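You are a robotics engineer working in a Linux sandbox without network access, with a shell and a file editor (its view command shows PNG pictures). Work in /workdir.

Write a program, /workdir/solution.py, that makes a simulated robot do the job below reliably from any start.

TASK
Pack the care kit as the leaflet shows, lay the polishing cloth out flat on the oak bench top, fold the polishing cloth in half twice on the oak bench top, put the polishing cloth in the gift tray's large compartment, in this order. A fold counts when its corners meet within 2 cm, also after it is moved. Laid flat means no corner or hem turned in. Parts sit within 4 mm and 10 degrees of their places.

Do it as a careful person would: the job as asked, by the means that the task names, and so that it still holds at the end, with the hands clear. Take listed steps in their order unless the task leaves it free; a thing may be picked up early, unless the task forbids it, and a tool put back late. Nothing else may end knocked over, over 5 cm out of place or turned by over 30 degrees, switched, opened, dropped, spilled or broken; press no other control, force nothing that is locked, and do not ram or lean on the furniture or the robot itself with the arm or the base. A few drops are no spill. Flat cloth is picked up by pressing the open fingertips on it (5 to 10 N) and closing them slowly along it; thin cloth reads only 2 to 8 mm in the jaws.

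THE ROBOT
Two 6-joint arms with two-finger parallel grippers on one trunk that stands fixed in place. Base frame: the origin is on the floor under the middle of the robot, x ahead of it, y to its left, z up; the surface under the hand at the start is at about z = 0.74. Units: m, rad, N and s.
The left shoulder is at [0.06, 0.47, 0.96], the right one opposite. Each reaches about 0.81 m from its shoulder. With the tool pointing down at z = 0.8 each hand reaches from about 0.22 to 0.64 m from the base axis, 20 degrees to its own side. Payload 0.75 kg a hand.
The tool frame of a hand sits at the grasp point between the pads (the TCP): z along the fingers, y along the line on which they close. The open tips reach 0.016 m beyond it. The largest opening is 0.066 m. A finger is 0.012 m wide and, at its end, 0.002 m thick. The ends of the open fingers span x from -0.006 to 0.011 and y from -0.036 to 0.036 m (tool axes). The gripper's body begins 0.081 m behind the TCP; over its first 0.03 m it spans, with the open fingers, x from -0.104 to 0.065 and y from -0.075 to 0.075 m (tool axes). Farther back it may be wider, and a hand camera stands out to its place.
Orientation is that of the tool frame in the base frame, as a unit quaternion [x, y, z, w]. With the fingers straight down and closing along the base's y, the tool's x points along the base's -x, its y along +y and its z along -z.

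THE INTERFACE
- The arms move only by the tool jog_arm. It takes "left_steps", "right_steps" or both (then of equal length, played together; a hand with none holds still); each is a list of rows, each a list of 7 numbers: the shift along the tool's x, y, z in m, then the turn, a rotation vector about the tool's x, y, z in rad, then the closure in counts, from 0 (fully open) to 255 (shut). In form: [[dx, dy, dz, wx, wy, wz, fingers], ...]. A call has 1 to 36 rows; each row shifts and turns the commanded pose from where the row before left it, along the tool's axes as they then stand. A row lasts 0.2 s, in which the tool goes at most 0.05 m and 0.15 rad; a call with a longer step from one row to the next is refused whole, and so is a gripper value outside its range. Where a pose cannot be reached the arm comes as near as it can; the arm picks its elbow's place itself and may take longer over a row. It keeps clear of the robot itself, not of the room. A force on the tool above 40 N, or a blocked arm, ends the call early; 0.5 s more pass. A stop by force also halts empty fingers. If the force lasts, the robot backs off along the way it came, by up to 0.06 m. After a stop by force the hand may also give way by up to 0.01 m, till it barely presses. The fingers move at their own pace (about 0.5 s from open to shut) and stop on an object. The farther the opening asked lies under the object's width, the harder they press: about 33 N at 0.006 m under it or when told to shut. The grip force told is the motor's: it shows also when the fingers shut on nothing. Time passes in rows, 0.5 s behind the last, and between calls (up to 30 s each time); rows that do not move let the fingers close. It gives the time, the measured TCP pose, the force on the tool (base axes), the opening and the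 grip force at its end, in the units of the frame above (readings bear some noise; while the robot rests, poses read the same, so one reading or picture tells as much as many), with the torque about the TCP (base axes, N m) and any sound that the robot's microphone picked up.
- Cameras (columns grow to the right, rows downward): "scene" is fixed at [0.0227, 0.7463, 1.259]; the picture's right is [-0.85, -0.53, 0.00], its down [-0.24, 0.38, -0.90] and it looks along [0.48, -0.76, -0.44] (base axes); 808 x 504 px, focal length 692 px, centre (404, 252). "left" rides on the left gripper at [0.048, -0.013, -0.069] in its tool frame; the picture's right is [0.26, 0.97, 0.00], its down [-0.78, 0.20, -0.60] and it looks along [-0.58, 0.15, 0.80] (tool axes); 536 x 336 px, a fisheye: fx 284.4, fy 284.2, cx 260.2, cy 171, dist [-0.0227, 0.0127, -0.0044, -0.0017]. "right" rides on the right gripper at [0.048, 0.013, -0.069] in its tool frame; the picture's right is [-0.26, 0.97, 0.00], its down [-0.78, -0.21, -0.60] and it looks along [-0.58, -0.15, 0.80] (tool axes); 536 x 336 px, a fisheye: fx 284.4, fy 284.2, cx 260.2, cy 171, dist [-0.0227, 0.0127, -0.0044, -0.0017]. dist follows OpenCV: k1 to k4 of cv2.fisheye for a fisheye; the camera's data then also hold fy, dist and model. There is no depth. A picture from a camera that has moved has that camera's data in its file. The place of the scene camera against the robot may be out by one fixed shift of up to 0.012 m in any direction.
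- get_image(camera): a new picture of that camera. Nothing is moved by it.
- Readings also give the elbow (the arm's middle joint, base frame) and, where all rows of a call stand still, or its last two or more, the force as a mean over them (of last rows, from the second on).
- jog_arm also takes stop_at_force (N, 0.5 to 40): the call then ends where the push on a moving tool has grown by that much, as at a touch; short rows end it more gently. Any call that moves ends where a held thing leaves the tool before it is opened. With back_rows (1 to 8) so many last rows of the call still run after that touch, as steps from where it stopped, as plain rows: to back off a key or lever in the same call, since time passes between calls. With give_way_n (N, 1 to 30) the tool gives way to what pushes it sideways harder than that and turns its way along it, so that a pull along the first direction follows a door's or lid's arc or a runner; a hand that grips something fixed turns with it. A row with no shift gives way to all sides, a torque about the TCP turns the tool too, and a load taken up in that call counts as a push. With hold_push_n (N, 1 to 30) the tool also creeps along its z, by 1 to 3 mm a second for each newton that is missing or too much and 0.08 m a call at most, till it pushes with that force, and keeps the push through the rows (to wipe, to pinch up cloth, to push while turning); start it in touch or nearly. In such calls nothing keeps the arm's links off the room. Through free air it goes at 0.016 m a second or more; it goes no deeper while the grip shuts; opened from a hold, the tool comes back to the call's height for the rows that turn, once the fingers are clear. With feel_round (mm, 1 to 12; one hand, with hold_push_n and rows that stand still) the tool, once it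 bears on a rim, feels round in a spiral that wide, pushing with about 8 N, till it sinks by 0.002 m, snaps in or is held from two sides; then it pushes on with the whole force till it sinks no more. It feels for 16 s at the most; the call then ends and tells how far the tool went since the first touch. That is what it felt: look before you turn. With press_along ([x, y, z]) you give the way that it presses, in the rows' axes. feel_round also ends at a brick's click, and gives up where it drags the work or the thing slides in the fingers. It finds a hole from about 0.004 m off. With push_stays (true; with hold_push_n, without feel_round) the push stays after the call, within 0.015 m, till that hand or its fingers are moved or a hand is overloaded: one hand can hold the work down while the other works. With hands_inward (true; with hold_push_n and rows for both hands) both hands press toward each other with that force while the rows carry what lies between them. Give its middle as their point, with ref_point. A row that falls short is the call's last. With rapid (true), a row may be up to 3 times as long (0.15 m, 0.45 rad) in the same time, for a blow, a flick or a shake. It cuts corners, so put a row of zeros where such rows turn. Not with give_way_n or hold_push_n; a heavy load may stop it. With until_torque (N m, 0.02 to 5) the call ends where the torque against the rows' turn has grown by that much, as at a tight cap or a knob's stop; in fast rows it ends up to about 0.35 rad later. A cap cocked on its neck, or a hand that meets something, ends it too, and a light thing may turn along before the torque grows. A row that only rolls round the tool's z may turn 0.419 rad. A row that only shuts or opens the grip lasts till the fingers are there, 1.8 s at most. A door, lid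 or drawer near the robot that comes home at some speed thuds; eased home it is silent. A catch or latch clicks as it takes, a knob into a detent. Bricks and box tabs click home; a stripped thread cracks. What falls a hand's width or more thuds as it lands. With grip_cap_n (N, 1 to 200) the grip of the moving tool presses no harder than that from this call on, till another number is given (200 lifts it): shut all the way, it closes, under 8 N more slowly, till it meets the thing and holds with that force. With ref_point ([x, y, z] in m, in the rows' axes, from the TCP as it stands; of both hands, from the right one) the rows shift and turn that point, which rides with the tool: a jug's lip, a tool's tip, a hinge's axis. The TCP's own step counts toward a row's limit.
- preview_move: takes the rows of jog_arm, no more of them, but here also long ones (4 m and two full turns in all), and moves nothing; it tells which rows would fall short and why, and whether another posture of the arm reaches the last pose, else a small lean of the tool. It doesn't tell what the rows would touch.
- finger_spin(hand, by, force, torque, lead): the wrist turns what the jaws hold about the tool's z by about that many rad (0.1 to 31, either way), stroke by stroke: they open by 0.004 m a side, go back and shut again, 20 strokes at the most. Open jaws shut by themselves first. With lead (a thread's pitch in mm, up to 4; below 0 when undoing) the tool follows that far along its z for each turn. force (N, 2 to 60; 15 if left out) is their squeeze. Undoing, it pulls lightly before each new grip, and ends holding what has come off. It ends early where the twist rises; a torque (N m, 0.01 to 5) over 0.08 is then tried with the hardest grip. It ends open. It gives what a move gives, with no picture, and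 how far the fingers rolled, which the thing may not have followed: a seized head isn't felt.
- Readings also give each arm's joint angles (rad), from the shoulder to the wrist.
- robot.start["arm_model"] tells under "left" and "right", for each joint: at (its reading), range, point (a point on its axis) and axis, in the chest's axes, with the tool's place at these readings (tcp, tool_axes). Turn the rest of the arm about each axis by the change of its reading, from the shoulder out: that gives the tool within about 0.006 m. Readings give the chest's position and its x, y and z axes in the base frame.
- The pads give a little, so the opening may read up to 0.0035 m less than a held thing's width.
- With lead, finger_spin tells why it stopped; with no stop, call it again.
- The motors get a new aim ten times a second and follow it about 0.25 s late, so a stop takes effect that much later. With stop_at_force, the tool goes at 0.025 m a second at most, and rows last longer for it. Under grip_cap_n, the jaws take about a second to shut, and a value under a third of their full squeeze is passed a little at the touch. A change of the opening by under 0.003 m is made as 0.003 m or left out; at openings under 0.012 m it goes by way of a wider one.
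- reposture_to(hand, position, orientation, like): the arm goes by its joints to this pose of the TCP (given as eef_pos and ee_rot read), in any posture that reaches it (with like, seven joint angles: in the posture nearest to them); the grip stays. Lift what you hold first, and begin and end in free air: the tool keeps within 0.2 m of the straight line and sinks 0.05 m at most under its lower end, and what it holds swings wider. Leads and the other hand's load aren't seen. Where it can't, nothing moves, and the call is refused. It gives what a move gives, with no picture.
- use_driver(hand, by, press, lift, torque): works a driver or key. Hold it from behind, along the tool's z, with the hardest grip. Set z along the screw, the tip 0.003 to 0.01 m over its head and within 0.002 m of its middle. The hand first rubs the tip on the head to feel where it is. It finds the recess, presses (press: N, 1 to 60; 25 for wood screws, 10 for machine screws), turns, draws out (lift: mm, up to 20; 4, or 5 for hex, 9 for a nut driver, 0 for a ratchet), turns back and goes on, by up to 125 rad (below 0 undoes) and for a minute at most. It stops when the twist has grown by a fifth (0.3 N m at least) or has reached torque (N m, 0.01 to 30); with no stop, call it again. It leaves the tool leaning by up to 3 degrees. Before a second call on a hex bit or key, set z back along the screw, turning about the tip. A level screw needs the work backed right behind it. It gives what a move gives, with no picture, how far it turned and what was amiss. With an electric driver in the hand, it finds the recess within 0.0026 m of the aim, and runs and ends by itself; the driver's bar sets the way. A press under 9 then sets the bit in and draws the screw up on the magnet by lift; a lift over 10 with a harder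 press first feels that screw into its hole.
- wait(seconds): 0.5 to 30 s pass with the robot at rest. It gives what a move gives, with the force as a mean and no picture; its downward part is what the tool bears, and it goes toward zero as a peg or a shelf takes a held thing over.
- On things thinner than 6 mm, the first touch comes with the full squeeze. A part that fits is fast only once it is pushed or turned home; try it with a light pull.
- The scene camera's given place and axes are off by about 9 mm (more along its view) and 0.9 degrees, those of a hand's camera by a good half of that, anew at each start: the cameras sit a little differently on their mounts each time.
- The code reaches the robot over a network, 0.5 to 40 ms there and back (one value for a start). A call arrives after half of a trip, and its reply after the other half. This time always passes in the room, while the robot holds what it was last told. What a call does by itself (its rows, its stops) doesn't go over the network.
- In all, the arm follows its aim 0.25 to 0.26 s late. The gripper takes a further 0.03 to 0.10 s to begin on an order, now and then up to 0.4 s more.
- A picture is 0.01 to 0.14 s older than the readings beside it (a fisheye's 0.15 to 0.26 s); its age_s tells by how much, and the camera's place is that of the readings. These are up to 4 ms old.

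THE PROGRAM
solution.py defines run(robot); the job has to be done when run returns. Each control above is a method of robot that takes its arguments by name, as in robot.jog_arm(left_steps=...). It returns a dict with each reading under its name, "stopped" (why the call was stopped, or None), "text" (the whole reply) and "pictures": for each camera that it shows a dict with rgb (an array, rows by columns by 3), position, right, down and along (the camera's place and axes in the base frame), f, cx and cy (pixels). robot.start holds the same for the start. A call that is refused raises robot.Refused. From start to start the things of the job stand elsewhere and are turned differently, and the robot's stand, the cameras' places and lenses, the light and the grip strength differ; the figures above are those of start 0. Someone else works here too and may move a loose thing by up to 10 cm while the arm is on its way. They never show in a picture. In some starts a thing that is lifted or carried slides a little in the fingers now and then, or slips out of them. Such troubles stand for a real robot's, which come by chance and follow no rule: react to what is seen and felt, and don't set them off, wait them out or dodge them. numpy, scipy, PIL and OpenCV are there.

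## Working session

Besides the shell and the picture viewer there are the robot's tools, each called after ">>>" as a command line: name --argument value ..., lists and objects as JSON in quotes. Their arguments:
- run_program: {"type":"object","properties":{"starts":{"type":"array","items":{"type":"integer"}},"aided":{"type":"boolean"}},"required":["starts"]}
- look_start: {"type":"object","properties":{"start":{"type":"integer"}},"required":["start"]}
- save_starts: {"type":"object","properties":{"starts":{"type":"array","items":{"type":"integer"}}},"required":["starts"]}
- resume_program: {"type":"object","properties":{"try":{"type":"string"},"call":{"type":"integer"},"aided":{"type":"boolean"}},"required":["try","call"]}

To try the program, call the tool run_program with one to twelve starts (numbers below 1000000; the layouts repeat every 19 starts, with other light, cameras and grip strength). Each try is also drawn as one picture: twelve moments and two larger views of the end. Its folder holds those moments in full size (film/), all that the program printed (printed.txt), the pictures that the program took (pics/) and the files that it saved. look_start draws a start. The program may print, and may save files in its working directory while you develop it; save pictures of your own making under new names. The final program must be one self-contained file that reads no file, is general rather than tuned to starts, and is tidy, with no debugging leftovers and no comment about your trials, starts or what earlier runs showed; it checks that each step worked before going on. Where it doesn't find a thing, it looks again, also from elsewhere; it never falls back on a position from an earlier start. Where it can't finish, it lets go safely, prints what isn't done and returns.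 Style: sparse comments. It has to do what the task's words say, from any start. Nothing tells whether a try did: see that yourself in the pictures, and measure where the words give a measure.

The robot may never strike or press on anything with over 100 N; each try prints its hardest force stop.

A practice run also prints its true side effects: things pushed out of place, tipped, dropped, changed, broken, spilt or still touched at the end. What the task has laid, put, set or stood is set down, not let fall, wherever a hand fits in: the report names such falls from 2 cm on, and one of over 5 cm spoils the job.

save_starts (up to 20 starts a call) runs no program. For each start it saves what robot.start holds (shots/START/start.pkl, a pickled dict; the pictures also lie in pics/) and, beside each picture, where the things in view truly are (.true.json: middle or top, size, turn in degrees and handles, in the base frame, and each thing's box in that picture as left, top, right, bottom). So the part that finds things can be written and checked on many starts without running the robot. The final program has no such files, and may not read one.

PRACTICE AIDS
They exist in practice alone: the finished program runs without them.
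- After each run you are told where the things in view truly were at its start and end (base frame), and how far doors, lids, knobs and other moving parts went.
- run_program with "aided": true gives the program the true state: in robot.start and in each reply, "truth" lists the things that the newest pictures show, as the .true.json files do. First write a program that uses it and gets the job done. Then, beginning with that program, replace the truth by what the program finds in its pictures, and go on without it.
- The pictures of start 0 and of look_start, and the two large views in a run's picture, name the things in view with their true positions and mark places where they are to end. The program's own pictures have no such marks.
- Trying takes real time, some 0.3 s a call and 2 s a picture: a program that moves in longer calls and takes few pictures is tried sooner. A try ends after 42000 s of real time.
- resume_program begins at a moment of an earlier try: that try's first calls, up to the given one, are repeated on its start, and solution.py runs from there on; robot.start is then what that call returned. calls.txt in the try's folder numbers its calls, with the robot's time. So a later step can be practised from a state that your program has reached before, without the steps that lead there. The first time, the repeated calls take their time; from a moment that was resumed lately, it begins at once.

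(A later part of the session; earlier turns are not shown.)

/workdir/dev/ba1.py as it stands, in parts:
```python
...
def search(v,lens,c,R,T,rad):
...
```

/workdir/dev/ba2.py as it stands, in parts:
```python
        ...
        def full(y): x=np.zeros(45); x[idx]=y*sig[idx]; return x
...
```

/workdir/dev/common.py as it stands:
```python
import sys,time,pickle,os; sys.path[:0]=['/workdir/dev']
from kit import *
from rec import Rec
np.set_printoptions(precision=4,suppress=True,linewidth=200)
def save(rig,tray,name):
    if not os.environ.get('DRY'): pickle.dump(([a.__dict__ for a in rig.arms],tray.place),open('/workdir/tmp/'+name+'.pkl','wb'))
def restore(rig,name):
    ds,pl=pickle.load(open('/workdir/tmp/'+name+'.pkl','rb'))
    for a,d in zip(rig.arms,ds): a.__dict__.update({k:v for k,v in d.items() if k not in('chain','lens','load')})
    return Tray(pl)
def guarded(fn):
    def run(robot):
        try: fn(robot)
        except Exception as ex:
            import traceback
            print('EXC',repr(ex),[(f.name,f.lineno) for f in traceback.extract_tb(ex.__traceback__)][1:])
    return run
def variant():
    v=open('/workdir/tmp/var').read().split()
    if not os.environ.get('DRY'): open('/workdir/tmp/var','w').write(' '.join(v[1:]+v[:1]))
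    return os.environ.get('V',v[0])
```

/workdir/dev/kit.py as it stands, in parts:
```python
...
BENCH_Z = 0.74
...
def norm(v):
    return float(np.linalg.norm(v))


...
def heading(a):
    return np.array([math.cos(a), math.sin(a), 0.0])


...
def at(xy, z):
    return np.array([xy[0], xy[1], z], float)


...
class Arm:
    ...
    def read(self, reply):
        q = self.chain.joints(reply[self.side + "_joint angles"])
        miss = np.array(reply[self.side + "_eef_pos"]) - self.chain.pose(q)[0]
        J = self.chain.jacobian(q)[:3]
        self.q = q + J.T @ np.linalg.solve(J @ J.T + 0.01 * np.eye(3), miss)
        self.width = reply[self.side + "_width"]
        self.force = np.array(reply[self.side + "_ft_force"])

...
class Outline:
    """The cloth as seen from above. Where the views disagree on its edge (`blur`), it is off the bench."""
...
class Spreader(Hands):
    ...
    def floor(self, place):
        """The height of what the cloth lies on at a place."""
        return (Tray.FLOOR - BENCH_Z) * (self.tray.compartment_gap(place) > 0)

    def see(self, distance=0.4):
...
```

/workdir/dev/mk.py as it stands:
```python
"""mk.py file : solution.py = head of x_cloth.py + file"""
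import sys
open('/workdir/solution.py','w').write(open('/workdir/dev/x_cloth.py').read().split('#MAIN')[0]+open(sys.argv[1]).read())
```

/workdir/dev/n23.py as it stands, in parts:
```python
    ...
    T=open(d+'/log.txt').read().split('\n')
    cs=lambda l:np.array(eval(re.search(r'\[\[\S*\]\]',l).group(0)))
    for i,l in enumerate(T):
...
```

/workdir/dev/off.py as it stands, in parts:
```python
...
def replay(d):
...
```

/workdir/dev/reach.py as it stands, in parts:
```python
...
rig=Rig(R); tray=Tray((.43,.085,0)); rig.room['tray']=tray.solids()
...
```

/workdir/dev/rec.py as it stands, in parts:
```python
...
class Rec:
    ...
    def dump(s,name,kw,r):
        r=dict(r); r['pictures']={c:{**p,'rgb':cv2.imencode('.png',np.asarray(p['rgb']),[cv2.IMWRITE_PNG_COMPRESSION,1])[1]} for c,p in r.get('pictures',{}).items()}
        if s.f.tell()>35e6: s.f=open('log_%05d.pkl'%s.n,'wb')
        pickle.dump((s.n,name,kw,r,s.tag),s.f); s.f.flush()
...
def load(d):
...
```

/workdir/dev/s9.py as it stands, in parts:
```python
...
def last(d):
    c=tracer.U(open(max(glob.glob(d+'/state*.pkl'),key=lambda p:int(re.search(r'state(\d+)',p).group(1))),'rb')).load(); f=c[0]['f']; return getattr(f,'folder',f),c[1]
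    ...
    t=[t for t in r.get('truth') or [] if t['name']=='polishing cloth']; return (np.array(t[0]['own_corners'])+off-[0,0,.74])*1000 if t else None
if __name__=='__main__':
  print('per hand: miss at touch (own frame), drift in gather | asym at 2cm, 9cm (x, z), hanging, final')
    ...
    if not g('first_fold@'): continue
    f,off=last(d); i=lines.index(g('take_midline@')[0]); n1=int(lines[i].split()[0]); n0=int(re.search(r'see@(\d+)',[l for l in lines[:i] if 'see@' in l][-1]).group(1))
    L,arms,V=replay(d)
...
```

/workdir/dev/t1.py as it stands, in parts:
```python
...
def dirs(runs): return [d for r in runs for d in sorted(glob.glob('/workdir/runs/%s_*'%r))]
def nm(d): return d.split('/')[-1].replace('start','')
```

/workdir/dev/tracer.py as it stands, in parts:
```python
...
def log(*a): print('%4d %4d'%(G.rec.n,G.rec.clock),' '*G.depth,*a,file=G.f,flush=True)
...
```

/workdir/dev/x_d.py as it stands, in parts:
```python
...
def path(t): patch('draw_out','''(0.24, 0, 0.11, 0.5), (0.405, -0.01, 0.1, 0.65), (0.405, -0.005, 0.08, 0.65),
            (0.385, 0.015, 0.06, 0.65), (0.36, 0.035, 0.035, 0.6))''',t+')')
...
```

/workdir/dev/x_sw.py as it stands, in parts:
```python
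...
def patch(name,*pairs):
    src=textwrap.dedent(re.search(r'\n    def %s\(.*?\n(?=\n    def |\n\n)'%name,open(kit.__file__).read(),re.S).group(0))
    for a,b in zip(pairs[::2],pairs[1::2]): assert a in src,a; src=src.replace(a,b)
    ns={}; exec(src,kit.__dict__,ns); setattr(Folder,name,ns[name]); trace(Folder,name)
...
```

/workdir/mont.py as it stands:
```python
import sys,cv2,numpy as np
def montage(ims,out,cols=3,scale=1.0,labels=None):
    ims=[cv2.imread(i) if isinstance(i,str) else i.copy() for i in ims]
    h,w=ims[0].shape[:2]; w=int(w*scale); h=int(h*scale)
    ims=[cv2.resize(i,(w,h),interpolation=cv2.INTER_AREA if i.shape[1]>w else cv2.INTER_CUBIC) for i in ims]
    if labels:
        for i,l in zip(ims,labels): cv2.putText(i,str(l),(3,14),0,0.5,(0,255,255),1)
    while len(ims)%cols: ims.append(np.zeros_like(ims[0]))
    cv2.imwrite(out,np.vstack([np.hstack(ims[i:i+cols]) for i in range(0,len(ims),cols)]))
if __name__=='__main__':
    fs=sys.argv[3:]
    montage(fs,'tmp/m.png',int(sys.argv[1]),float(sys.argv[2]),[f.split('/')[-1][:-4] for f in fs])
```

```bash
cd /workdir/dev; cat ../src/k_outline.py; ls *.py | tr '\n' ' '; cat off.py; cat t1.py | head -30
```

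```text
def cloth_tip(view, place, way):
    """The cloth's outermost point near a place in a close picture, or that place if the picture shows none."""
    plan = Plan(place[:2] - 0.035, place[:2] + 0.035, 0.001)
    colours, seen = plan.lay(view, BENCH_Z + 0.002)
    points = plan.xy[morph(seen & is_cloth(colours), cv2.MORPH_OPEN, 1)]
    tip = at(points[np.argmax(points @ way[:2])], 0) if len(points) else place
    return tip if norm(tip - place) < 0.02 and view.sees(at(tip + 0.004 * way, BENCH_Z)) else place


class Corner:
    """A point of the cloth's outline that may be one of its own corners."""

    def __init__(self, outline, index):
        def along(a, b):
            return outline.points[(index + np.arange(a, b, np.sign(b))) % len(outline.points)]

        def blur(a, b):
            return sample(outline.blur, outline.PLAN.cells(along(a, b))).mean()
        self.index, self.place, self.spoke = index, outline.points[index], outline.points[index] - outline.centre
        self.legs = [unit(along(12 * s, 22 * s).mean(0) - along(2 * s, 9 * s).mean(0)) for s in (1, -1)]
        self.angle, self.blur = angle(*self.legs), blur(-5, 5) + 0.23 * max(blur(3, 25), blur(-3, -25))

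    def chance(self, tail):
        """Own corners tend to be square, to lie flat, to stand far out and to trail behind."""
        odds = math.exp(1.25 * unit(self.spoke) @ tail + 16 * norm(self.spoke) - 2.5 * abs(self.angle - 1.5) - 300 * self.blur - 0.3)
        return odds / (1 + odds)


class Outline:
    """The cloth as seen from above. Where the views disagree on its edge (`blur`), it is off the bench."""
    SIDE = 0.28
    PLAN = Plan((0.1, -0.8), (1.0, 0.8), 0.002)

    def __init__(self, views, z=BENCH_Z + 0.002):
        self.z = z
        cloth, ground, seen = np.any([self.classify(view) for view in views], 0)
        self.blur = cv2.distanceTransform(morph(cloth, cv2.MORPH_CLOSE, 2).astype(np.uint8), cv2.DIST_L2, 3) * self.PLAN.cell
        self.trace(cloth & ~ground)
        self.hidden = self.PLAN.xy[morph(self.mask, cv2.MORPH_DILATE, 2) & ~seen]

    def classify(self, view):
        colours, seen = self.PLAN.lay(view, self.z)
        seen &= np.linalg.norm(self.PLAN.xy - view.c[:2], axis=-1) < 1.6 * (view.c[2] - self.z)
        return seen & is_cloth(colours), seen & (is_wood(colours) | is_tray(colours)), seen

    def trace(self, mask):
        mask = largest(morph(morph(mask, cv2.MORPH_CLOSE, 2), cv2.MORPH_OPEN, 1))
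        self.mask = ndimage.binary_fill_holes(mask)
        self.share, self.corners = self.mask.sum() * (self.PLAN.cell / self.SIDE) ** 2, []
        if self.share < 0.04:
            return
        self.centre = at(self.PLAN.xy[self.mask].mean(0), 0)
        ring = cv2.findContours(self.mask.astype(np.uint8), cv2.RETR_EXTERNAL, cv2.CHAIN_APPROX_NONE)[0][0][:, 0]
        ring = ndimage.gaussian_filter1d(self.PLAN.places(ring), 0.8, axis=0, mode="wrap")
        run = np.r_[0, np.cumsum(np.linalg.norm(np.diff(ring, axis=0), axis=1))]
        marks = np.arange(0, run[-1], self.PLAN.cell)
        self.points = np.column_stack([np.interp(marks, run, ring[:, 0]), np.interp(marks, run, ring[:, 1]), 0 * marks])
        before, after = unit(self.points - np.roll(self.points, 12, 0)), unit(np.roll(self.points, -12, 0) - self.points)
        bend = np.arctan2(np.cross(before, after)[:, 2], (before * after).sum(1))
        bend *= np.sign(bend.sum())
        peaks = (bend > 0.65) & (bend == ndimage.maximum_filter1d(bend, 25, mode="wrap"))
        self.corners = [Corner(self, i) for i in np.flatnonzero(peaks)]

    def refresh(self, view):
        """Takes a close picture's word for what it shows; tells whether the cloth is still where it was."""
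        cloth, ground, _ = self.classify(view)
        changed = (cloth & ~self.mask) | (ground & self.mask)
        self.trace(cloth | (self.mask & ~ground))
        return self.share >= 0.04 and not morph(changed, cv2.MORPH_OPEN, 9).any()

    def extreme(self, direction):
        return self.points[np.argmax(self.points @ direction)]

    def inside(self, margin):
        """Places on the cloth that keep a margin from its edge, or as much of one as there is."""
        depth = cv2.distanceTransform(self.mask.astype(np.uint8), cv2.DIST_L2, 5) * self.PLAN.cell
        places = self.PLAN.xy[depth >= min(margin, 0.7 * depth.max())]
        return np.column_stack([places, np.zeros(len(places))])

    def covers(self, place):
        return sample(self.mask.astype(np.float32), self.PLAN.cells(place)) > 0.5

    def overlap(self, thing):
        return self.mask[self.PLAN.fill(thing.footprint())].mean()

    def hem(self, place, outward):
        """Where the cloth ends on the line through a place."""
        line = at(place, 0) + np.arange(-0.08, 0.08, 0.001)[:, None] * outward
        inside = self.covers(line)
        if not inside.any():
            raise Trouble("the cloth's hem is not where it was")
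        return line[inside][-1]

    def corner(self, a, b):
        """Where the edges that face two directions meet."""
        tip = self.extreme(a + b)
        return self.hem(tip - 0.025 * b, a) @ a * a + self.hem(tip - 0.025 * a, b) @ b * b

    def width(self, way):
        places = self.centre + np.outer((-0.02, 0, 0.02), np.cross(UP, way))
        return np.mean([(self.hem(place, way) - self.hem(place, -way)) @ way for place in places])

    def blunt(self, a, b):
        """Whether the corner between two edges lacks its tip."""
        return (self.corner(a, b) - self.extreme(a + b)) @ unit(a + b) > 0.0065

    def beside(self, corner, offset):
        """The place at an offset from a corner, which is followed if it has slid since it was seen."""
        def unlike(other):
            return norm(other.place - corner.place) + 0.04 * sum(map(angle, other.legs, corner.legs))
        limit = 0.06 if self.covers(corner.place + 0.01 * unit(sum(corner.legs))) else 0.13
        corner.place = min((c for c in self.corners if unlike(c) < limit), key=unlike, default=corner).place
        return corner.place + offset

    def is_hem(self, a, b):
        """Whether one whole hem runs straight between two corners."""
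        across, (i, j) = np.cross(UP, unit(b.place - a.place)), sorted((a.index, b.index))
        off = np.abs((self.points - a.place) @ across)
        bulge = min(off[i:j].max(), np.r_[off[j:], off[:i]].max())
        return bulge < 0.025 and 0.19 < norm(b.place - a.place) < 0.295 and min(a.angle, b.angle) > 0.75

    def straight_edge(self, corners):
        """A place well along the longest straight edge that leaves one of the corners, and the way inward there."""
        def run(index, sense):
            line = self.points[(index + sense * np.arange(3, 76)) % len(self.points)]
            count = max(n for n in range(1, len(line)) if np.abs(np.cross(line[:n] - line[0], unit(line[n] - line[0]))).max() < 0.004)
            return line[:count + 1]
        line = max((run(k, sense) for k in [c.index for c in corners] or [0] for sense in (1, -1)), key=len)
        inward = np.cross(UP, unit(line[-1] - line[0]))
        return line[-len(line) // 8], inward * np.sign(inward @ (self.centre - line[-1]))

    def yaw(self):
        return wrap(4 * math.radians(cv2.minAreaRect((self.points[:, :2] * 1000).astype(np.float32))[2])) / 4

    def square(self):
        """The corners that the cloth would have if it lay quite flat."""
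        middle, _, degrees = cv2.minAreaRect((self.points[:, :2] * 1000).astype(np.float32))
        return np.array([at(corner, 0) for corner in rectangle(np.array(middle) / 1000, math.radians(degrees), self.SIDE / 2)])

    def misses(self, places):
        outside = cv2.distanceTransform((~self.mask).astype(np.uint8), cv2.DIST_L2, 5) * self.PLAN.cell
        return sample(outside, self.PLAN.cells(places))

    def shortfall(self):
        """How far the cloth falls short of a full square at worst, and toward which side."""
        rim = np.linspace(self.square(), np.roll(self.square(), 1, 0), 12, endpoint=False).reshape(-1, 3)
        misses = self.misses(rim)
        return misses.max(), unit(rim[np.argmax(misses)] - self.centre)

    def curled(self):
        """Those corners of the full square at which the cloth falls short or stands up."""
        def blur(corner):
            return sample(self.blur, self.PLAN.cells(self.points[np.argsort(np.linalg.norm(self.points - corner, axis=1))[:20]])).max()
        return [corner for corner in self.square() if self.misses(corner) > 0.0145 or blur(corner) > 0.005]

    def flat(self):
        square = sum(c.angle < 1.95 for c in self.corners) == len(self.corners) == 4
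        return square and self.share > 0.915 and self.shortfall()[0] < 0.02

    def folded(self, times, slack=0.0):
        """Whether the cloth has the size and the square shape that one or two even folds give it."""
        sides = np.sort(cv2.minAreaRect((self.points[:, :2] * 1000).astype(np.float32))[1]) / 1000
        usual, filled = (0.145, 0.283) if times == 1 else (0.143, 0.152), self.share * self.SIDE ** 2 / sides.prod()
        return np.abs(sides - usual).max() < 0.016 + slack and filled > 0.86 - 10 * slack

    def even(self, slack=0.0):
        """Whether the once folded cloth has all its edges at full length, which a turned-in corner would shorten."""
        ways = [heading(self.yaw() + k * math.pi / 2) for k in range(6)]
        corners = [self.corner(a, b) for a, b in zip(ways, ways[1:])]
        edges = sorted(abs((q - p) @ way) for p, q, way in zip(corners, corners[1:], ways))
        return edges[0] > 0.1285 - slack and edges[2] > 0.2665 - slack

    def slide(self, views, outward, depth, farthest):
        """Finds how the cloth's end toward `outward` has slid inward; gives the map from old places to new."""
        end = self.points @ outward > self.extreme(outward) @ outward - depth
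        normal = np.cross(UP, unit(np.roll(self.points, -3, 0) - np.roll(self.points, 3, 0)))[end][::2]
        points = self.points[end][::2]
        normal *= np.sign(((points - self.centre) * normal).sum())
        cloth, ground, _ = np.any([self.classify(view) for view in views], 0)
        field, middle = cv2.GaussianBlur(np.where(ground, -1, cloth).astype(np.float32), (0, 0), 2), points.mean(0)

        def fit(turn, shifts):
            inner, outer = (sample(field, self.PLAN.cells((points + s * normal - middle) @ rz(turn).T + middle + shifts[:, None]))
                            for s in (-0.003, 0.005))
            scores = (np.minimum(inner, -outer).clip(0) + inner.clip(None, 0)).sum(1)
            return scores.max(), turn, shifts[np.argmax(scores)]
        turn, shift = 0.0, -farthest / 2 * outward
        for along, aside, sway, step in ((farthest / 2, 0.06, 0.4, 0.004), (0.005, 0.005, 0.035, 0.001)):
            shifts = np.array([shift + a * outward + b * np.cross(UP, outward)
                               for a in np.arange(-along, along, step) for b in np.arange(-aside, aside, step)])
            score, turn, shift = max(fit(turn + t, shifts) for t in np.arange(-sway, sway, 7 * step))
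        if score < 6:
            raise Trouble("the cloth's far hem is out of sight")
        return lambda p: rz(turn) @ (p - middle) + middle + shift
a.py b.py b2.py ba1.py ba2.py c1.py cache.py collect.py common.py common_old.py cs.py d1.py d10.py d11.py d12.py d13.py d2.py d3.py d4.py d5.py d6.py d7.py d8.py d9.py dry.py e.py ed.py ev.py ev2.py f1.py f2.py final_173.py final_201.py folds.py fv.py g1.py g2.py h1.py j1.py k1.py k2.py k3.py k4.py kit.py l1.py l2.py lag.py lag2.py lag3.py last.py m1.py m2.py m3.py m4.py m5.py m6.py mid.py mk.py n1.py n10.py n11.py n12.py n13.py n14.py n15.py n16.py n17.py n18.py n19.py n2.py n20.py n21.py n22.py n23.py n3.py n30.py n31.py n32.py n4.py n5.py n6.py n7.py n8.py n9.py o1.py off.py outl.py p0.py p1.py p10.py p2.py p3.py p4.py p5.py p6.py p7.py p8.py p9.py pp.py pr.py pv.py pv2.py q.py q1.py q2.py q3.py reach.py rec.py s1.py s10.py s2.py s3.py s4.py s5.py s6.py s7.py s8.py s9.py sees.py show.py smoke.py st.py stp.py stub.py t1.py t2.py t3.py t4.py t5.py t6.py t7.py tracer.py u1.py u2.py u3.py u4.py u5.py u6.py u7.py u8.py u9.py up.py v1.py v2.py v3.py v4.py v5.py v6.py w1.py w2.py x2.py x3.py x_b.py x_c.py x_cloth.py x_d.py x_f.py x_flat.py x_job.py x_l.py x_mid.py x_n.py x_p.py x_pack.py x_pp.py x_r.py x_rel.py x_s.py x_sw.py x_t.py x_u.py x_v.py x_w.py z.py z2.py z3.py zc.py import re,sys,pickle,time,glob,json; sys.path[:0]=['/workdir/dev','/workdir']
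from kit import *
from rec import load
from mont import montage
np.set_printoptions(precision=4,suppress=True,linewidth=200)
def replay(d):
    L=load(d); st=L[0][3]
    if 'arm_model' not in st or len(st['pictures'])<3: st=pickle.load(open('/workdir/shots/%d/start.pkl'%int(re.search(r'start(\d+)',d).group(1)),'rb'))
    arms={s:Arm(st,s) for s in('left','right')}; V=[]
    for n,name,kw,r,tag in L:
        if 'left_eef_pos' in r:
            for a in arms.values(): a.read(r)
        if name=='get_image' and kw['camera']!='scene':
            a=arms[kw['camera']]; v=View(r['pictures'][a.side],a.lens,a); v.n=n; v.truth=r.get('truth'); v.tag=tag; V.append(v)
    return L,arms,V
def bgr(v): return v.rgb[...,::-1].clip(0,255).astype(np.uint8).copy()
"""t1.py RUNS: caches per call (n,name,tag,tips L,R,widths,corners,tray) into runs/*/track.pkl"""
from off import *
import tracer,os
def quick(d):
    out=[]
    for p in [d+'/log.pkl']+sorted(glob.glob(d+'/log_*.pkl')):
      with open(p,'rb') as f:
        while True:
            try: x=pickle.load(f)
            except Exception: break
            x[3].pop('pictures'); out.append(x)
    return out
def track(d):
    if os.path.exists(d+'/track.pkl'): return pickle.load(open(d+'/track.pkl','rb'))
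    ctx,off,_=tracer.U(open(max(glob.glob(d+'/state*.pkl'),key=lambda p:(len(p),p)),'rb')).load(); f=ctx['f']; f=getattr(f,'folder',f); T={}; X=[]
    for k,name,kw,rep,tag in quick(d):
        for t in rep.get('truth') or []: T[t['name']]=t
        if 'left_eef_pos' in rep:
            for a in f.rig.arms: a.read(rep)
        c=T.get('polishing cloth'); tr=T.get('gift tray')
        X.append(dict(n=k,name=name,tag=tag,arms=''.join(s[0] for s in('left','right') if s+'_steps' in kw),push=kw.get('hold_push_n'),tips=[1000*(a.tips()-[0,0,.74]) for a in f.rig.arms],R=[a.pose()[1] for a in f.rig.arms],w=[1000*a.width for a in f.rig.arms],F=[a.force for a in f.rig.arms],
          c=None if not c else 1000*(np.array(c['own_corners'])+off-[0,0,.74]),fresh=any(t['name']=='polishing cloth' for t in rep.get('truth') or []),tray=tr and (np.array(tr['centre'][:2])*1000,tr.get('turn',tr.get('turn_deg'))),stopped=rep.get('stopped'),cloth=c))
    pickle.dump(X,open(d+'/track.pkl','wb')); return X
f=lambda v:str(np.round(v).astype(int).tolist()).replace(' ','')
def dirs(runs): return [d for r in runs for d in sorted(glob.glob('/workdir/runs/%s_*'%r))]
def nm(d): return d.split('/')[-1].replace('start','')
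```

```bash
cd /workdir/dev; grep -n "def see" -A32 ../src/l_folder.py | head -80; cat n22.py; cat n13.py; du -sh ../runs; df -h /workdir | tail -1; nproc
```

```text
153:    def see(self, distance=0.4):
154-        self.rig.park(self.helper)
155-        ways, z = ((1.3, 0.45), (0, -0.1), (-1.3, 0.45)), BENCH_Z + 0.002 + self.floor(self.last_seen)
156-        views = self.views(self.last_seen, distance, ways)
157-        outline = Outline(views, z)
158-        if outline.share < 0.04:
159-            outline = Outline(sweep(self.rig, 0.32), z)
160-            if outline.share >= 0.04:
161-                views = self.views(outline.centre, distance, ways)
162-                outline = Outline(views, z)
163-        for _ in range(3):
164-            if len(outline.hidden) > 10:
165-                views += self.views(outline.hidden[len(outline.hidden) // 2], distance)
166-                outline = Outline(views, z)
167-        if outline.share < 0.04:
168-            raise Trouble("the cloth is nowhere to be seen")
169-        self.last_seen = outline.centre
170-        return outline
171-
172:    def see_basket(self):
173-        near, facing = self.basket.place, self.basket.yaw
174-        basket = Basket.find(self.views(near, 0.4, ((1.0, 0.45), (-0.5, 0.2))), near, facing)
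175-        if basket is None:
176-            views = sweep(self.rig, 0.38)
177-            for ahead, aside in itertools.product((0.2, 0.42), (0.2, 0.42)):
178-                basket = basket or Basket.find(views, self.spot(ahead, aside), facing)
179-        if basket is None:
180-            raise Trouble("the basket is nowhere to be seen")
181-        self.basket, self.rig.room["basket"] = basket, basket.solids()
182-        return basket
183-
184-    def move_basket(self, goal):
185-        """Slides the basket by its near wall; turns it where there is room."""
186-        def hold(place, yaw):
187-            return self.over(arm, place - Basket.RIM.mean() * heading(yaw), 0.035, downward(yaw - self.side * math.pi / 2))
188-        arm = self.main
189-        for _ in range(5):
190-            basket = self.see_basket()
191-            if norm(basket.place - goal.place) < 0.015 and abs(basket.yaw - goal.yaw) < 0.12:
192-                return
193-            p, R = hold(basket.place, basket.yaw)
194-            self.rig.go(arm, arm.solve(p - 0.06 * R[:, 2], R), 0.03)
195-            self.rig.move({arm: [(p, R)]}, 0.08)
196-            self.rig.grip([arm], 0.0, 4)
197-            if self.holds(arm):
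198-                path = []
199-                for t in np.linspace(0, 1, 7)[1:]:
200-                    step = Basket(basket.place + t * (goal.place - basket.place), basket.yaw + t * (goal.yaw - basket.yaw))
201-                    excess = (step.footprint() @ self.out[:2]).max() + 0.012 - self.wall
202-                    path.append(hold(step.place - (t < 1) * max(0.0, excess) * self.out, step.yaw))
203-                with contextlib.suppress(Stopped):
204-                    self.rig.move({arm: path}, 0.08)
"""n22.py RUN_start:a:b : pictures and class masks"""
from off import *
from s9 import last
ims=[];lab=[]
for spec in sys.argv[1:]:
    d,a,b=spec.split(':'); d='/workdir/runs/'+d.replace('_','_start'); f,off=last(d); L,arms,V=replay(d)
    for x in f.rig.arms: arms[x.side].errors=x.errors
    for v in V:
        if int(a)<v.n<=int(b):
            c=v.rgb; ims+= [bgr(v),(np.dstack([is_tray(c),is_wood(c),is_cloth(c)])*255).astype(np.uint8)]; lab+=[str(v.n),'']
montage(ims,'/workdir/tmp/m.png',4,.8,lab)
from off import *
import t1
from s9 import last,corners
rows=[]
for d in t1.dirs(sys.argv[1:]):
    T=open(d+'/log.txt').read().split('\n')
    if sum(' F1 ' in l for l in T)>1: continue
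    N=[int(l.split()[0]) for l,m in zip(T,T[1:]) if ' release [' in l and 'second_fold@' in m]
    if not N: continue
    f,off=last(d); L=load(d); A=f.rig.right; P=[x for x in L if x[1]=='get_image' and x[0]<=N[0]][-2:]; o=[]
    for x in P:
        A.read([y for y in L if y[0]<x[0] and 'right_eef_pos' in y[3]][-1][3]); t=(A.tips()-[0,0,.74])*1000; c=corners(x[3],off); o+=[t,c[2]-t,c[1]-t]
    rows.append((round((o[4]-o[5])[1]),t1.nm(d),*[str(v.round().astype(int).tolist()).replace(' ','') for v in (o[3]-o[0],o[1],o[4],o[2])]))
print('c2-c1 y | hand move | c2 rel tips before, after | c1 before')
for r in sorted(rows): print(*r)
16G	../runs
/dev/vda        252G   22G   61G  26% /
2
```

```bash
cd /workdir/dev; cat s9.py | head -20; cat > n24.py <<'EOF'
"""caches packet outlines (after F2 and in the tray) with true corners"""
from off import *
import t1,os
from s9 import last,corners
def packets(d):
    p=d+'/packets.pkl'
    if os.path.exists(p): return pickle.load(open(p,'rb'))
    if not os.path.exists(d+'/log.txt') or not os.path.exists(d+'/log.pkl'): return []
    T=open(d+'/log.txt').read().split('\n'); S=[(m.split()[2],int(re.search(r'see@(\d+)',l).group(1)),int(l.split()[0]),np.array(eval(re.search(r'\[\[\S*\]\]',l).group(0)))) for l,m in zip(T,T[1:]) if ' see@' in l and (' F2 ' in m or ' IN ' in m)]
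    out=[]
    if S:
        f,off=last(d); L,arms,V=replay(d)
        for x in f.rig.arms: arms[x.side].errors=x.errors
        for kind,a,b,c in S:
            vs=[v for v in V if a<v.n<=b]
            if not vs: continue
            o=Outline(vs,BENCH_Z+.002+f.floor(at(c.mean(0)/1000,0))*(kind=='IN')+0)
            if o.share>.04: out.append(dict(kind=kind,a=a,b=b,c=c,points=o.points,share=o.share))
    pickle.dump(out,open(p,'wb')); return out
if __name__=='__main__':
    for d in t1.dirs(sys.argv[1:]):
        try: print(t1.nm(d),len(packets(d)),end='; ',flush=True)
        except Exception as e: print(t1.nm(d),'ERR',e,end='; ')
EOF
time python3 n24.py 213 202 & python3 n24.py 201 187 174; wait
```

```text
from off import *
import tracer
from tracer import mm
def last(d):
    c=tracer.U(open(max(glob.glob(d+'/state*.pkl'),key=lambda p:int(re.search(r'state(\d+)',p).group(1))),'rb')).load(); f=c[0]['f']; return getattr(f,'folder',f),c[1]
def corners(r,off):
    t=[t for t in r.get('truth') or [] if t['name']=='polishing cloth']; return (np.array(t[0]['own_corners'])+off-[0,0,.74])*1000 if t else None
if __name__=='__main__':
  print('per hand: miss at touch (own frame), drift in gather | asym at 2cm, 9cm (x, z), hanging, final')
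  for d in sorted(sum((glob.glob('/workdir/runs/%s_*'%r) for r in sys.argv[1:]),[])):
    lines=open(d+'/log.txt').read().split('\n'); g=lambda p:[l for l in lines if p in l and 'RAISED' not in l]
    if not g('first_fold@'): continue
    f,off=last(d); i=lines.index(g('take_midline@')[0]); n1=int(lines[i].split()[0]); n0=int(re.search(r'see@(\d+)',[l for l in lines[:i] if 'see@' in l][-1]).group(1))
    L,arms,V=replay(d)
    for x in f.rig.arms: arms[x.side].errors=x.errors
    vs=[v for v in V if n0<v.n<n1]; [v.update() for v in vs]; o=Outline(vs[:-2]); ahead,out=f.axes(o); [o.refresh(v) for v in vs[-2:]]; T={}; C={}
    for k,name,kw,rep,tag in L:
        if n1-7<=k<=n1+6 and 'left_eef_pos' in rep:
            for x in f.rig.arms: x.read(rep)
            T[k-n1]=[x.tips()*1000 for x in f.rig.arms]; C[k-n1]=corners(rep,off)
213_247 3; 201_213 3; 213_248 3; 201_224 3; 201_225 3; 213_249 3; 201_226 3; 213_250 3; 201_227 3; 213_251 3; 201_228 3; 213_252 3; 201_229 3; 213_253 3; 201_230 3; 213_254 2; 201_231 3; 213_255 3; 201_232 3; 213_256 3; 201_233 3; 213_257 3; 201_234 3; 213_258 3; 187_211 3; 202_235 3; 187_212 3; 187_213 0; 187_214 0; 187_216 3; 187_217 3; 202_236 3; 187_218 3; 202_237 3; 187_219 3; 187_220 3; 202_238 3; 187_221 3; 187_222 3; 202_239 3; 187_223 3; 202_240 3; 174_1004 3; 202_241 3; 174_1010 3; 202_242 3; 202_243 0; 174_142 3; 202_244 3; 174_143 3; 202_245 3; 174_144 3; 202_246 3; 174_145 3; 174_146 3; 174_147 3; 174_148 3; 174_149 3; 174_150 3; 174_151 3; 
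real	1m53.485s
user	1m49.831s
sys	0m1.639s
```

```bash
cd /workdir/dev; (python3 n24.py 172 158 > /dev/null &  python3 n24.py 150 171 170 169 168 >/dev/null; wait); cat > n25.py <<'EOF'
from off import *
import t1
from n24 import packets
rows=[]
for d in t1.dirs(sys.argv[2:]):
    for P in packets(d):
        if P['kind']!=sys.argv[1]: continue
        c=P['c']; m=max(norm(a-b) for a in c for b in c); pts=P['points'][:,:2]*1000
        (cx,cy),wh,deg=cv2.minAreaRect(pts.astype(np.float32)); mid=np.array([cx,cy]); u=heading(math.radians(deg))[:2]; v=np.array([-u[1],u[0]])
        t=c.mean(0)[:2]-mid; u*=np.sign(u@t); v*=np.sign(v@t)
        if np.cross(u,v)>0: u,v=v,u
        q=(pts-mid)@np.array([u,v]).T; cc=(c[:,:2]-mid)@np.array([u,v]).T
        rows.append((m,t1.nm(d),q,cc))
rows.sort(key=lambda r:-r[0]); ims=[];lab=[]
for m,nm,q,cc in rows[:48]:
    im=np.full((200,200,3),255,np.uint8); f=lambda p:(np.array([100,105])+np.asarray(p)[...,::-1]*[1,-1]).round().astype(np.int32)
    cv2.polylines(im,[f(q)],True,(0,0,0),1,cv2.LINE_AA)
    for k,col in enumerate(((0,0,255),(0,160,0),(255,0,0),(0,160,255))): cv2.circle(im,tuple(map(int,f(cc[k]))),2,col,-1)
    cv2.putText(im,'%s %d'%(nm,m),(35,110),0,.5,(0,0,0),1); ims.append(im); lab.append('')
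montage(ims,'/workdir/tmp/m.png',8,1,lab); print(len(rows),[round(r[0]) for r in rows])
EOF
python3 n25.py F2 213 202 201 187 174 172 158 150 171 170 169 168
```

```text
/workdir/dev/n25.py:11: DeprecationWarning: Arrays of 2-dimensional vectors are deprecated. Use arrays of 3-dimensional vectors instead. (deprecated in NumPy 2.0)
  if np.cross(u,v)>0: u,v=v,u
Traceback (most recent call last):
  File "/workdir/dev/n25.py", line 6, in <module>
    for P in packets(d):
             ~~~~~~~^^^
  File "/workdir/dev/n24.py", line 12, in packets
    f,off=last(d); L,arms,V=replay(d)
                            ~~~~~~^^^
  File "/workdir/dev/off.py", line 8, in replay
    if 'arm_model' not in st or len(st['pictures'])<3: st=pickle.load(open('/workdir/shots/%d/start.pkl'%int(re.search(r'start(\d+)',d).group(1)),'rb'))
                                                                      ~~~~^^^^^^^^^^^^^^^^^^^^^^^^^^^^^^^^^^^^^^^^^^^^^^^^^^^^^^^^^^^^^^^^^^^^^^^^^^^^^
FileNotFoundError: [Errno 2] No such file or directory: '/workdir/shots/119/start.pkl'
```

View /workdir/tmp/m.png

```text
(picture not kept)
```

```bash
cd /workdir/dev; sed -i 's/np.cross(u,v)>0/u[0]*v[1]-u[1]*v[0]>0/; s/for P in packets(d):/for P in (packets(d) if __import__("os").path.exists(d+"\/packets.pkl") else []):/' n25.py; python3 n25.py F2 213 202 201 187 174 172 158 150
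```

```text
95 [166, 44, 40, 34, 32, 30, 27, 26, 25, 24, 23, 22, 22, 21, 20, 20, 20, 19, 18, 18, 18, 17, 17, 17, 17, 16, 16, 16, 16, 16, 16, 15, 15, 15, 15, 15, 14, 14, 14, 14, 14, 14, 13, 13, 13, 13, 13, 13, 13, 13, 12, 12, 12, 12, 12, 12, 12, 12, 12, 12, 12, 11, 11, 11, 11, 11, 11, 11, 11, 11, 10, 10, 10, 10, 10, 10, 10, 10, 10, 10, 9, 9, 9, 9, 9, 9, 9, 9, 8, 8, 8, 7, 7, 7, 6]
```

View /workdir/tmp/m.png

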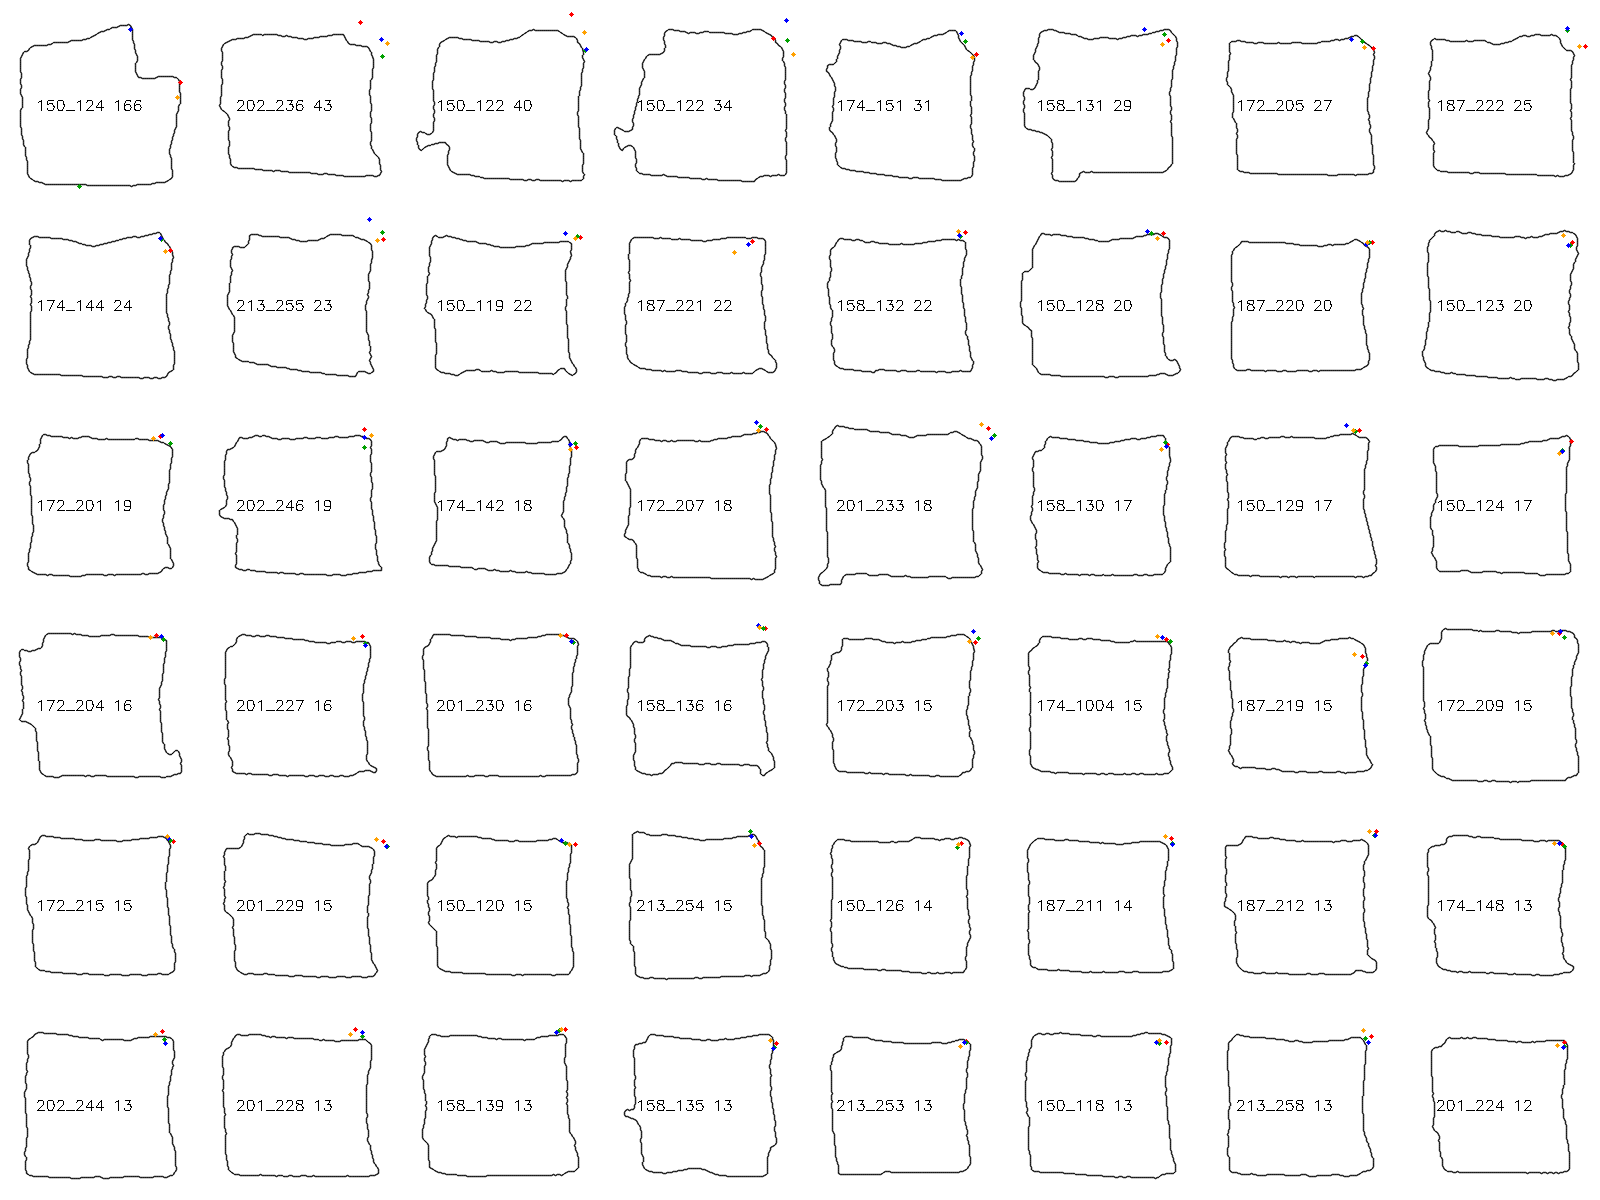

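```bash
cd /workdir/dev; cat > n26.py <<'EOF'
from off import *
import t1,os
from n24 import packets
rows=[]
for d in t1.dirs(sys.argv[2:]):
    if not os.path.exists(d+'/packets.pkl'): continue
    PS=packets(d)
    for i,P in enumerate(PS):
        if P['kind']!=sys.argv[1]: continue
        mx=lambda c:max(norm(a-b) for a in c for b in c)
        later=list(itertools.takewhile(lambda Q:Q['kind']=='IN',PS[i+1:])); end=mx(later[-1]['c']) if later else mx(P['c'])
        c=P['c']; m=mx(c); pts=P['points'][:,:2]*1000
        (cx,cy),wh,deg=cv2.minAreaRect(pts.astype(np.float32)); mid=np.array([cx,cy]); u=heading(math.radians(deg))[:2]; v=np.array([-u[1],u[0]])
        t=c.mean(0)[:2]-mid; u*=np.sign(u@t); v*=np.sign(v@t)
        if u[0]*v[1]-u[1]*v[0]>0: u,v=v,u
        q=(pts-mid)@np.array([u,v]).T
        def L(k,s):
            w=q[np.abs(q[:,1-k]-s)<4,k]; return w[w>0].mean()-w[w<0].mean()
        rows.append((round(end),round(m),t1.nm(d),[round(L(0,s)) for s in (-40,-20,0,20,40,55)],[round(L(1,s)) for s in (-45,-20,0,20,45)],round(P['share'],3)))
rows.sort(reverse=True)
for r in rows[:24]: print(*r)
G=[r for r in rows if r[0]<=17]
print(len(G)); 
for k in (3,4): A=np.array([r[k] for r in G]); print(A.mean(0).round(),A.std(0).round(1),np.sort(A.min(1))[:12],np.sort(np.ptp(A,axis=1))[-12:])
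print(sorted(r[5] for r in G)[:10])
EOF
python3 n26.py F2 213 202 201 187 174 172 158 150
```

```text
166 166 150_124 [142, 144, 153, 160, 115, 105] [144, 156, 157, 158, 116] 0.271
39 40 150_122 [136, 136, 137, 143, 150, 150] [148, 145, 145, 149, 147] 0.268
34 44 202_236 [135, 136, 134, 137, 141, 132] [144, 142, 151, 149, 151] 0.26
34 34 150_122 [129, 146, 147, 148, 147, 150] [159, 162, 149, 144, 139] 0.276
34 32 174_151 [130, 131, 130, 137, 145, 147] [138, 141, 138, 136, 140] 0.243
32 30 158_131 [148, 139, 135, 134, 137, 141] [120, 146, 147, 139, 140] 0.247
26 24 213_255 [129, 131, 129, 134, 141, 138] [137, 132, 138, 140, 141] 0.236
25 22 187_221 [132, 132, 132, 134, 136, 133] [142, 139, 138, 133, 135] 0.24
23 27 172_205 [131, 131, 132, 133, 135, 139] [136, 133, 134, 141, 145] 0.24
23 26 187_222 [131, 132, 130, 138, 141, 140] [139, 143, 142, 142, 141] 0.247
22 19 202_246 [136, 134, 136, 137, 137, 137] [140, 138, 146, 147, 146] 0.255
19 25 174_144 [136, 132, 132, 137, 141, 145] [146, 138, 135, 137, 146] 0.252
18 18 174_142 [127, 128, 128, 130, 130, 132] [138, 129, 127, 132, 137] 0.224
18 15 201_229 [140, 138, 134, 133, 131, 133] [136, 134, 144, 145, 149] 0.249
18 14 201_228 [140, 138, 137, 136, 136, 136] [146, 143, 143, 143, 149] 0.261
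18 11 187_217 [134, 134, 134, 134, 133, 136] [139, 136, 141, 143, 145] 0.247
17 18 201_233 [144, 143, 141, 142, 142, 146] [148, 146, 148, 155, 160] 0.288
17 16 172_203 [133, 134, 132, 136, 138, 142] [141, 141, 141, 142, 142] 0.247
16 17 150_124 [124, 126, 128, 128, 134, 136] [135, 136, 132, 130, 135] 0.227
16 16 201_230 [141, 139, 137, 138, 140, 141] [149, 144, 142, 147, 152] 0.268
16 16 201_227 [138, 138, 136, 133, 134, 132] [138, 136, 138, 139, 144] 0.247
16 16 187_219 [129, 130, 129, 130, 133, 132] [137, 133, 129, 131, 137] 0.228
16 13 202_241 [132, 130, 128, 128, 128, 130] [138, 136, 135, 136, 138] 0.232
16 11 172_208 [135, 136, 135, 133, 137, 95] [134, 133, 134, 133, 136] 0.237
79
[137. 135. 134. 134. 135. 128.] [ 5.1  5.3  5.4  5.4  5.2 20.2] [ 57  61  65  66  68  80  95 103 103 103 117 120] [17 17 27 29 40 42 66 68 69 70 70 85]
[137. 136. 136. 136. 139.] [6.  5.4 5.2 5.3 5.4] [123 124 124 125 125 125 126 126 126 126 127 128] [12 12 13 13 13 13 13 14 14 15 15 16]
[np.float64(0.216), np.float64(0.217), np.float64(0.218), np.float64(0.22), np.float64(0.221), np.float64(0.222), np.float64(0.222), np.float64(0.226), np.float64(0.226), np.float64(0.227)]
```

```bash
cd /workdir/dev; python3 mk.py x_sw.py; cat > ../tmp/v <<'EOF'
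[('213',"pass"),('213',"patch('second_fold','(0.012, 0)','(0.018, 0)')"),('213',"patch('second_fold','0.02, 0.017, 1','0.0225, 0.017, 1')")]
EOF
echo 0 > ../tmp/n; cat common.py | grep -n "def variant" -A6
```

```text
18:def variant():
19-    v=open('/workdir/tmp/var').read().split()
20-    if not os.environ.get('DRY'): open('/workdir/tmp/var','w').write(' '.join(v[1:]+v[:1]))
21-    return os.environ.get('V',v[0])
```

>>> resume_program --try "213_start255" --call 418 --aided true

```text
start 255: the program ran to its end; ended at 809 s after 25 calls; force stops 0; side effects: care basket was pushed out of place; picture: runs/214_start255/film.png
truly, at the start (base frame, m): silver dip jar middle [0.456, 0.273, 0.772], turned -86.0 degrees; gem wash bottle middle [0.516, 0.283, 0.786], turned 179.0 degrees; rouge stick middle [0.637, 0.207, 0.75], turned -170.0 degrees; polish stick middle [0.403, 0.286, 0.78], turned 180.0 degrees; buffing block middle [0.294, 0.279, 0.769], turned -131.0 degrees; polishing cloth middle [0.634, -0.456, 0.759], its own corners [[0.699, -0.346, 0.781], [0.526, -0.401, 0.745], [0.559, -0.557, 0.745], [0.73, -0.493, 0.747]], 40% lying open; oak bench top top [0.645, 0.085, 0.74], turned -90.0 degrees; gift tray's large compartment top [0.395, 0.085, 0.745], turned -90.0 degrees; gift tray middle [0.43, 0.085, 0.753], turned -90.0 degrees; care goods board middle [0.453, 0.273, 0.744], turned -86.0 degrees
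truly, at the end (base frame, m): silver dip jar middle [0.519, 0.13, 0.769], turned -118.0 degrees; gem wash bottle middle [0.518, 0.078, 0.783], turned 147.0 degrees; rouge stick middle [0.519, 0.177, 0.777], turned -156.0 degrees; polish stick middle [0.519, -0.004, 0.777], turned 93.0 degrees; buffing block middle [0.518, 0.035, 0.768], turned 91.0 degrees; polishing cloth middle [0.367, -0.132, 0.747], its own corners [[0.415, -0.206, 0.741], [0.422, -0.208, 0.743], [0.436, -0.199, 0.741], [0.414, -0.201, 0.742]], 27% lying open; oak bench top top [0.645, 0.085, 0.74], turned -90.0 degrees; gift tray's large compartment top [0.395, 0.086, 0.745], turned -90.0 degrees; gift tray middle [0.429, 0.086, 0.753], turned -90.0 degrees; care goods board middle [0.453, 0.273, 0.744], turned -86.0 degrees; small basket middle [0.719, -0.472, 0.77], turned -90.0 degrees; care kit leaflet middle [0.79, 0.038, 0.873], turned -80.0 degrees
```

>>> resume_program --try "213_start255" --call 418 --aided true

```text
start 255: the program ran to its end; ended at 807 s after 25 calls; force stops 0; side effects: care basket was pushed out of place; picture: runs/215_start255/film.png
truly, at the start (base frame, m): silver dip jar middle [0.456, 0.273, 0.772], turned -86.0 degrees; gem wash bottle middle [0.516, 0.283, 0.786], turned 179.0 degrees; rouge stick middle [0.637, 0.207, 0.75], turned -170.0 degrees; polish stick middle [0.403, 0.286, 0.78], turned 180.0 degrees; buffing block middle [0.294, 0.279, 0.769], turned -131.0 degrees; polishing cloth middle [0.634, -0.456, 0.759], its own corners [[0.699, -0.346, 0.781], [0.526, -0.401, 0.745], [0.559, -0.557, 0.745], [0.73, -0.493, 0.747]], 40% lying open; oak bench top top [0.645, 0.085, 0.74], turned -90.0 degrees;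 gift tray's large compartment top [0.395, 0.085, 0.745], turned -90.0 degrees; gift tray middle [0.43, 0.085, 0.753], turned -90.0 degrees; care goods board middle [0.453, 0.273, 0.744], turned -86.0 degrees
truly, at the end (base frame, m): silver dip jar middle [0.519, 0.13, 0.769], turned -118.0 degrees; gem wash bottle middle [0.518, 0.078, 0.783], turned 147.0 degrees; rouge stick middle [0.519, 0.177, 0.777], turned -156.0 degrees; polish stick middle [0.519, -0.004, 0.777], turned 93.0 degrees; buffing block middle [0.518, 0.035, 0.768], turned 91.0 degrees; polishing cloth middle [0.367, -0.132, 0.747], its own corners [[0.415, -0.205, 0.741], [0.423, -0.21, 0.742], [0.435, -0.198, 0.741], [0.413, -0.2, 0.742]], 27% lying open; oak bench top top [0.645, 0.085, 0.74], turned -90.0 degrees; gift tray's large compartment top [0.395, 0.086, 0.745], turned -90.0 degrees; gift tray middle [0.429, 0.086, 0.753], turned -90.0 degrees; care goods board middle [0.453, 0.273, 0.744], turned -86.0 degrees; small basket middle [0.719, -0.472, 0.77], turned -90.0 degrees; care kit leaflet middle [0.79, 0.038, 0.873], turned -80.0 degrees
```

>>> resume_program --try "213_start255" --call 418 --aided true

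```text
start 255: the program ran to its end; ended at 807 s after 25 calls; force stops 0; side effects: care basket was pushed out of place; picture: runs/216_start255/film.png
truly, at the start (base frame, m): silver dip jar middle [0.456, 0.273, 0.772], turned -86.0 degrees; gem wash bottle middle [0.516, 0.283, 0.786], turned 179.0 degrees; rouge stick middle [0.637, 0.207, 0.75], turned -170.0 degrees; polish stick middle [0.403, 0.286, 0.78], turned 180.0 degrees; buffing block middle [0.294, 0.279, 0.769], turned -131.0 degrees; polishing cloth middle [0.634, -0.456, 0.759], its own corners [[0.699, -0.346, 0.781], [0.526, -0.401, 0.745], [0.559, -0.557, 0.745], [0.73, -0.493, 0.747]], 40% lying open; oak bench top top [0.645, 0.085, 0.74], turned -90.0 degrees; gift tray's large compartment top [0.395, 0.085, 0.745], turned -90.0 degrees; gift tray middle [0.43, 0.085, 0.753], turned -90.0 degrees; care goods board middle [0.453, 0.273, 0.744], turned -86.0 degrees
truly, at the end (base frame, m): silver dip jar middle [0.519, 0.13, 0.769], turned -118.0 degrees; gem wash bottle middle [0.518, 0.078, 0.783], turned 147.0 degrees; rouge stick middle [0.519, 0.177, 0.777], turned -156.0 degrees; polish stick middle [0.519, -0.004, 0.777], turned 93.0 degrees; buffing block middle [0.518, 0.035, 0.768], turned 91.0 degrees; polishing cloth middle [0.364, -0.132, 0.747], its own corners [[0.413, -0.207, 0.741], [0.419, -0.207, 0.743], [0.433, -0.197, 0.741], [0.412, -0.202, 0.743]], 26% lying open; oak bench top top [0.645, 0.085, 0.74], turned -90.0 degrees; gift tray's large compartment top [0.395, 0.086, 0.745], turned -90.0 degrees; gift tray middle [0.429, 0.086, 0.753], turned -90.0 degrees; care goods board middle [0.453, 0.273, 0.744], turned -86.0 degrees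; small basket middle [0.719, -0.472, 0.77], turned -90.0 degrees; care kit leaflet middle [0.79, 0.038, 0.873], turned -80.0 degrees
```

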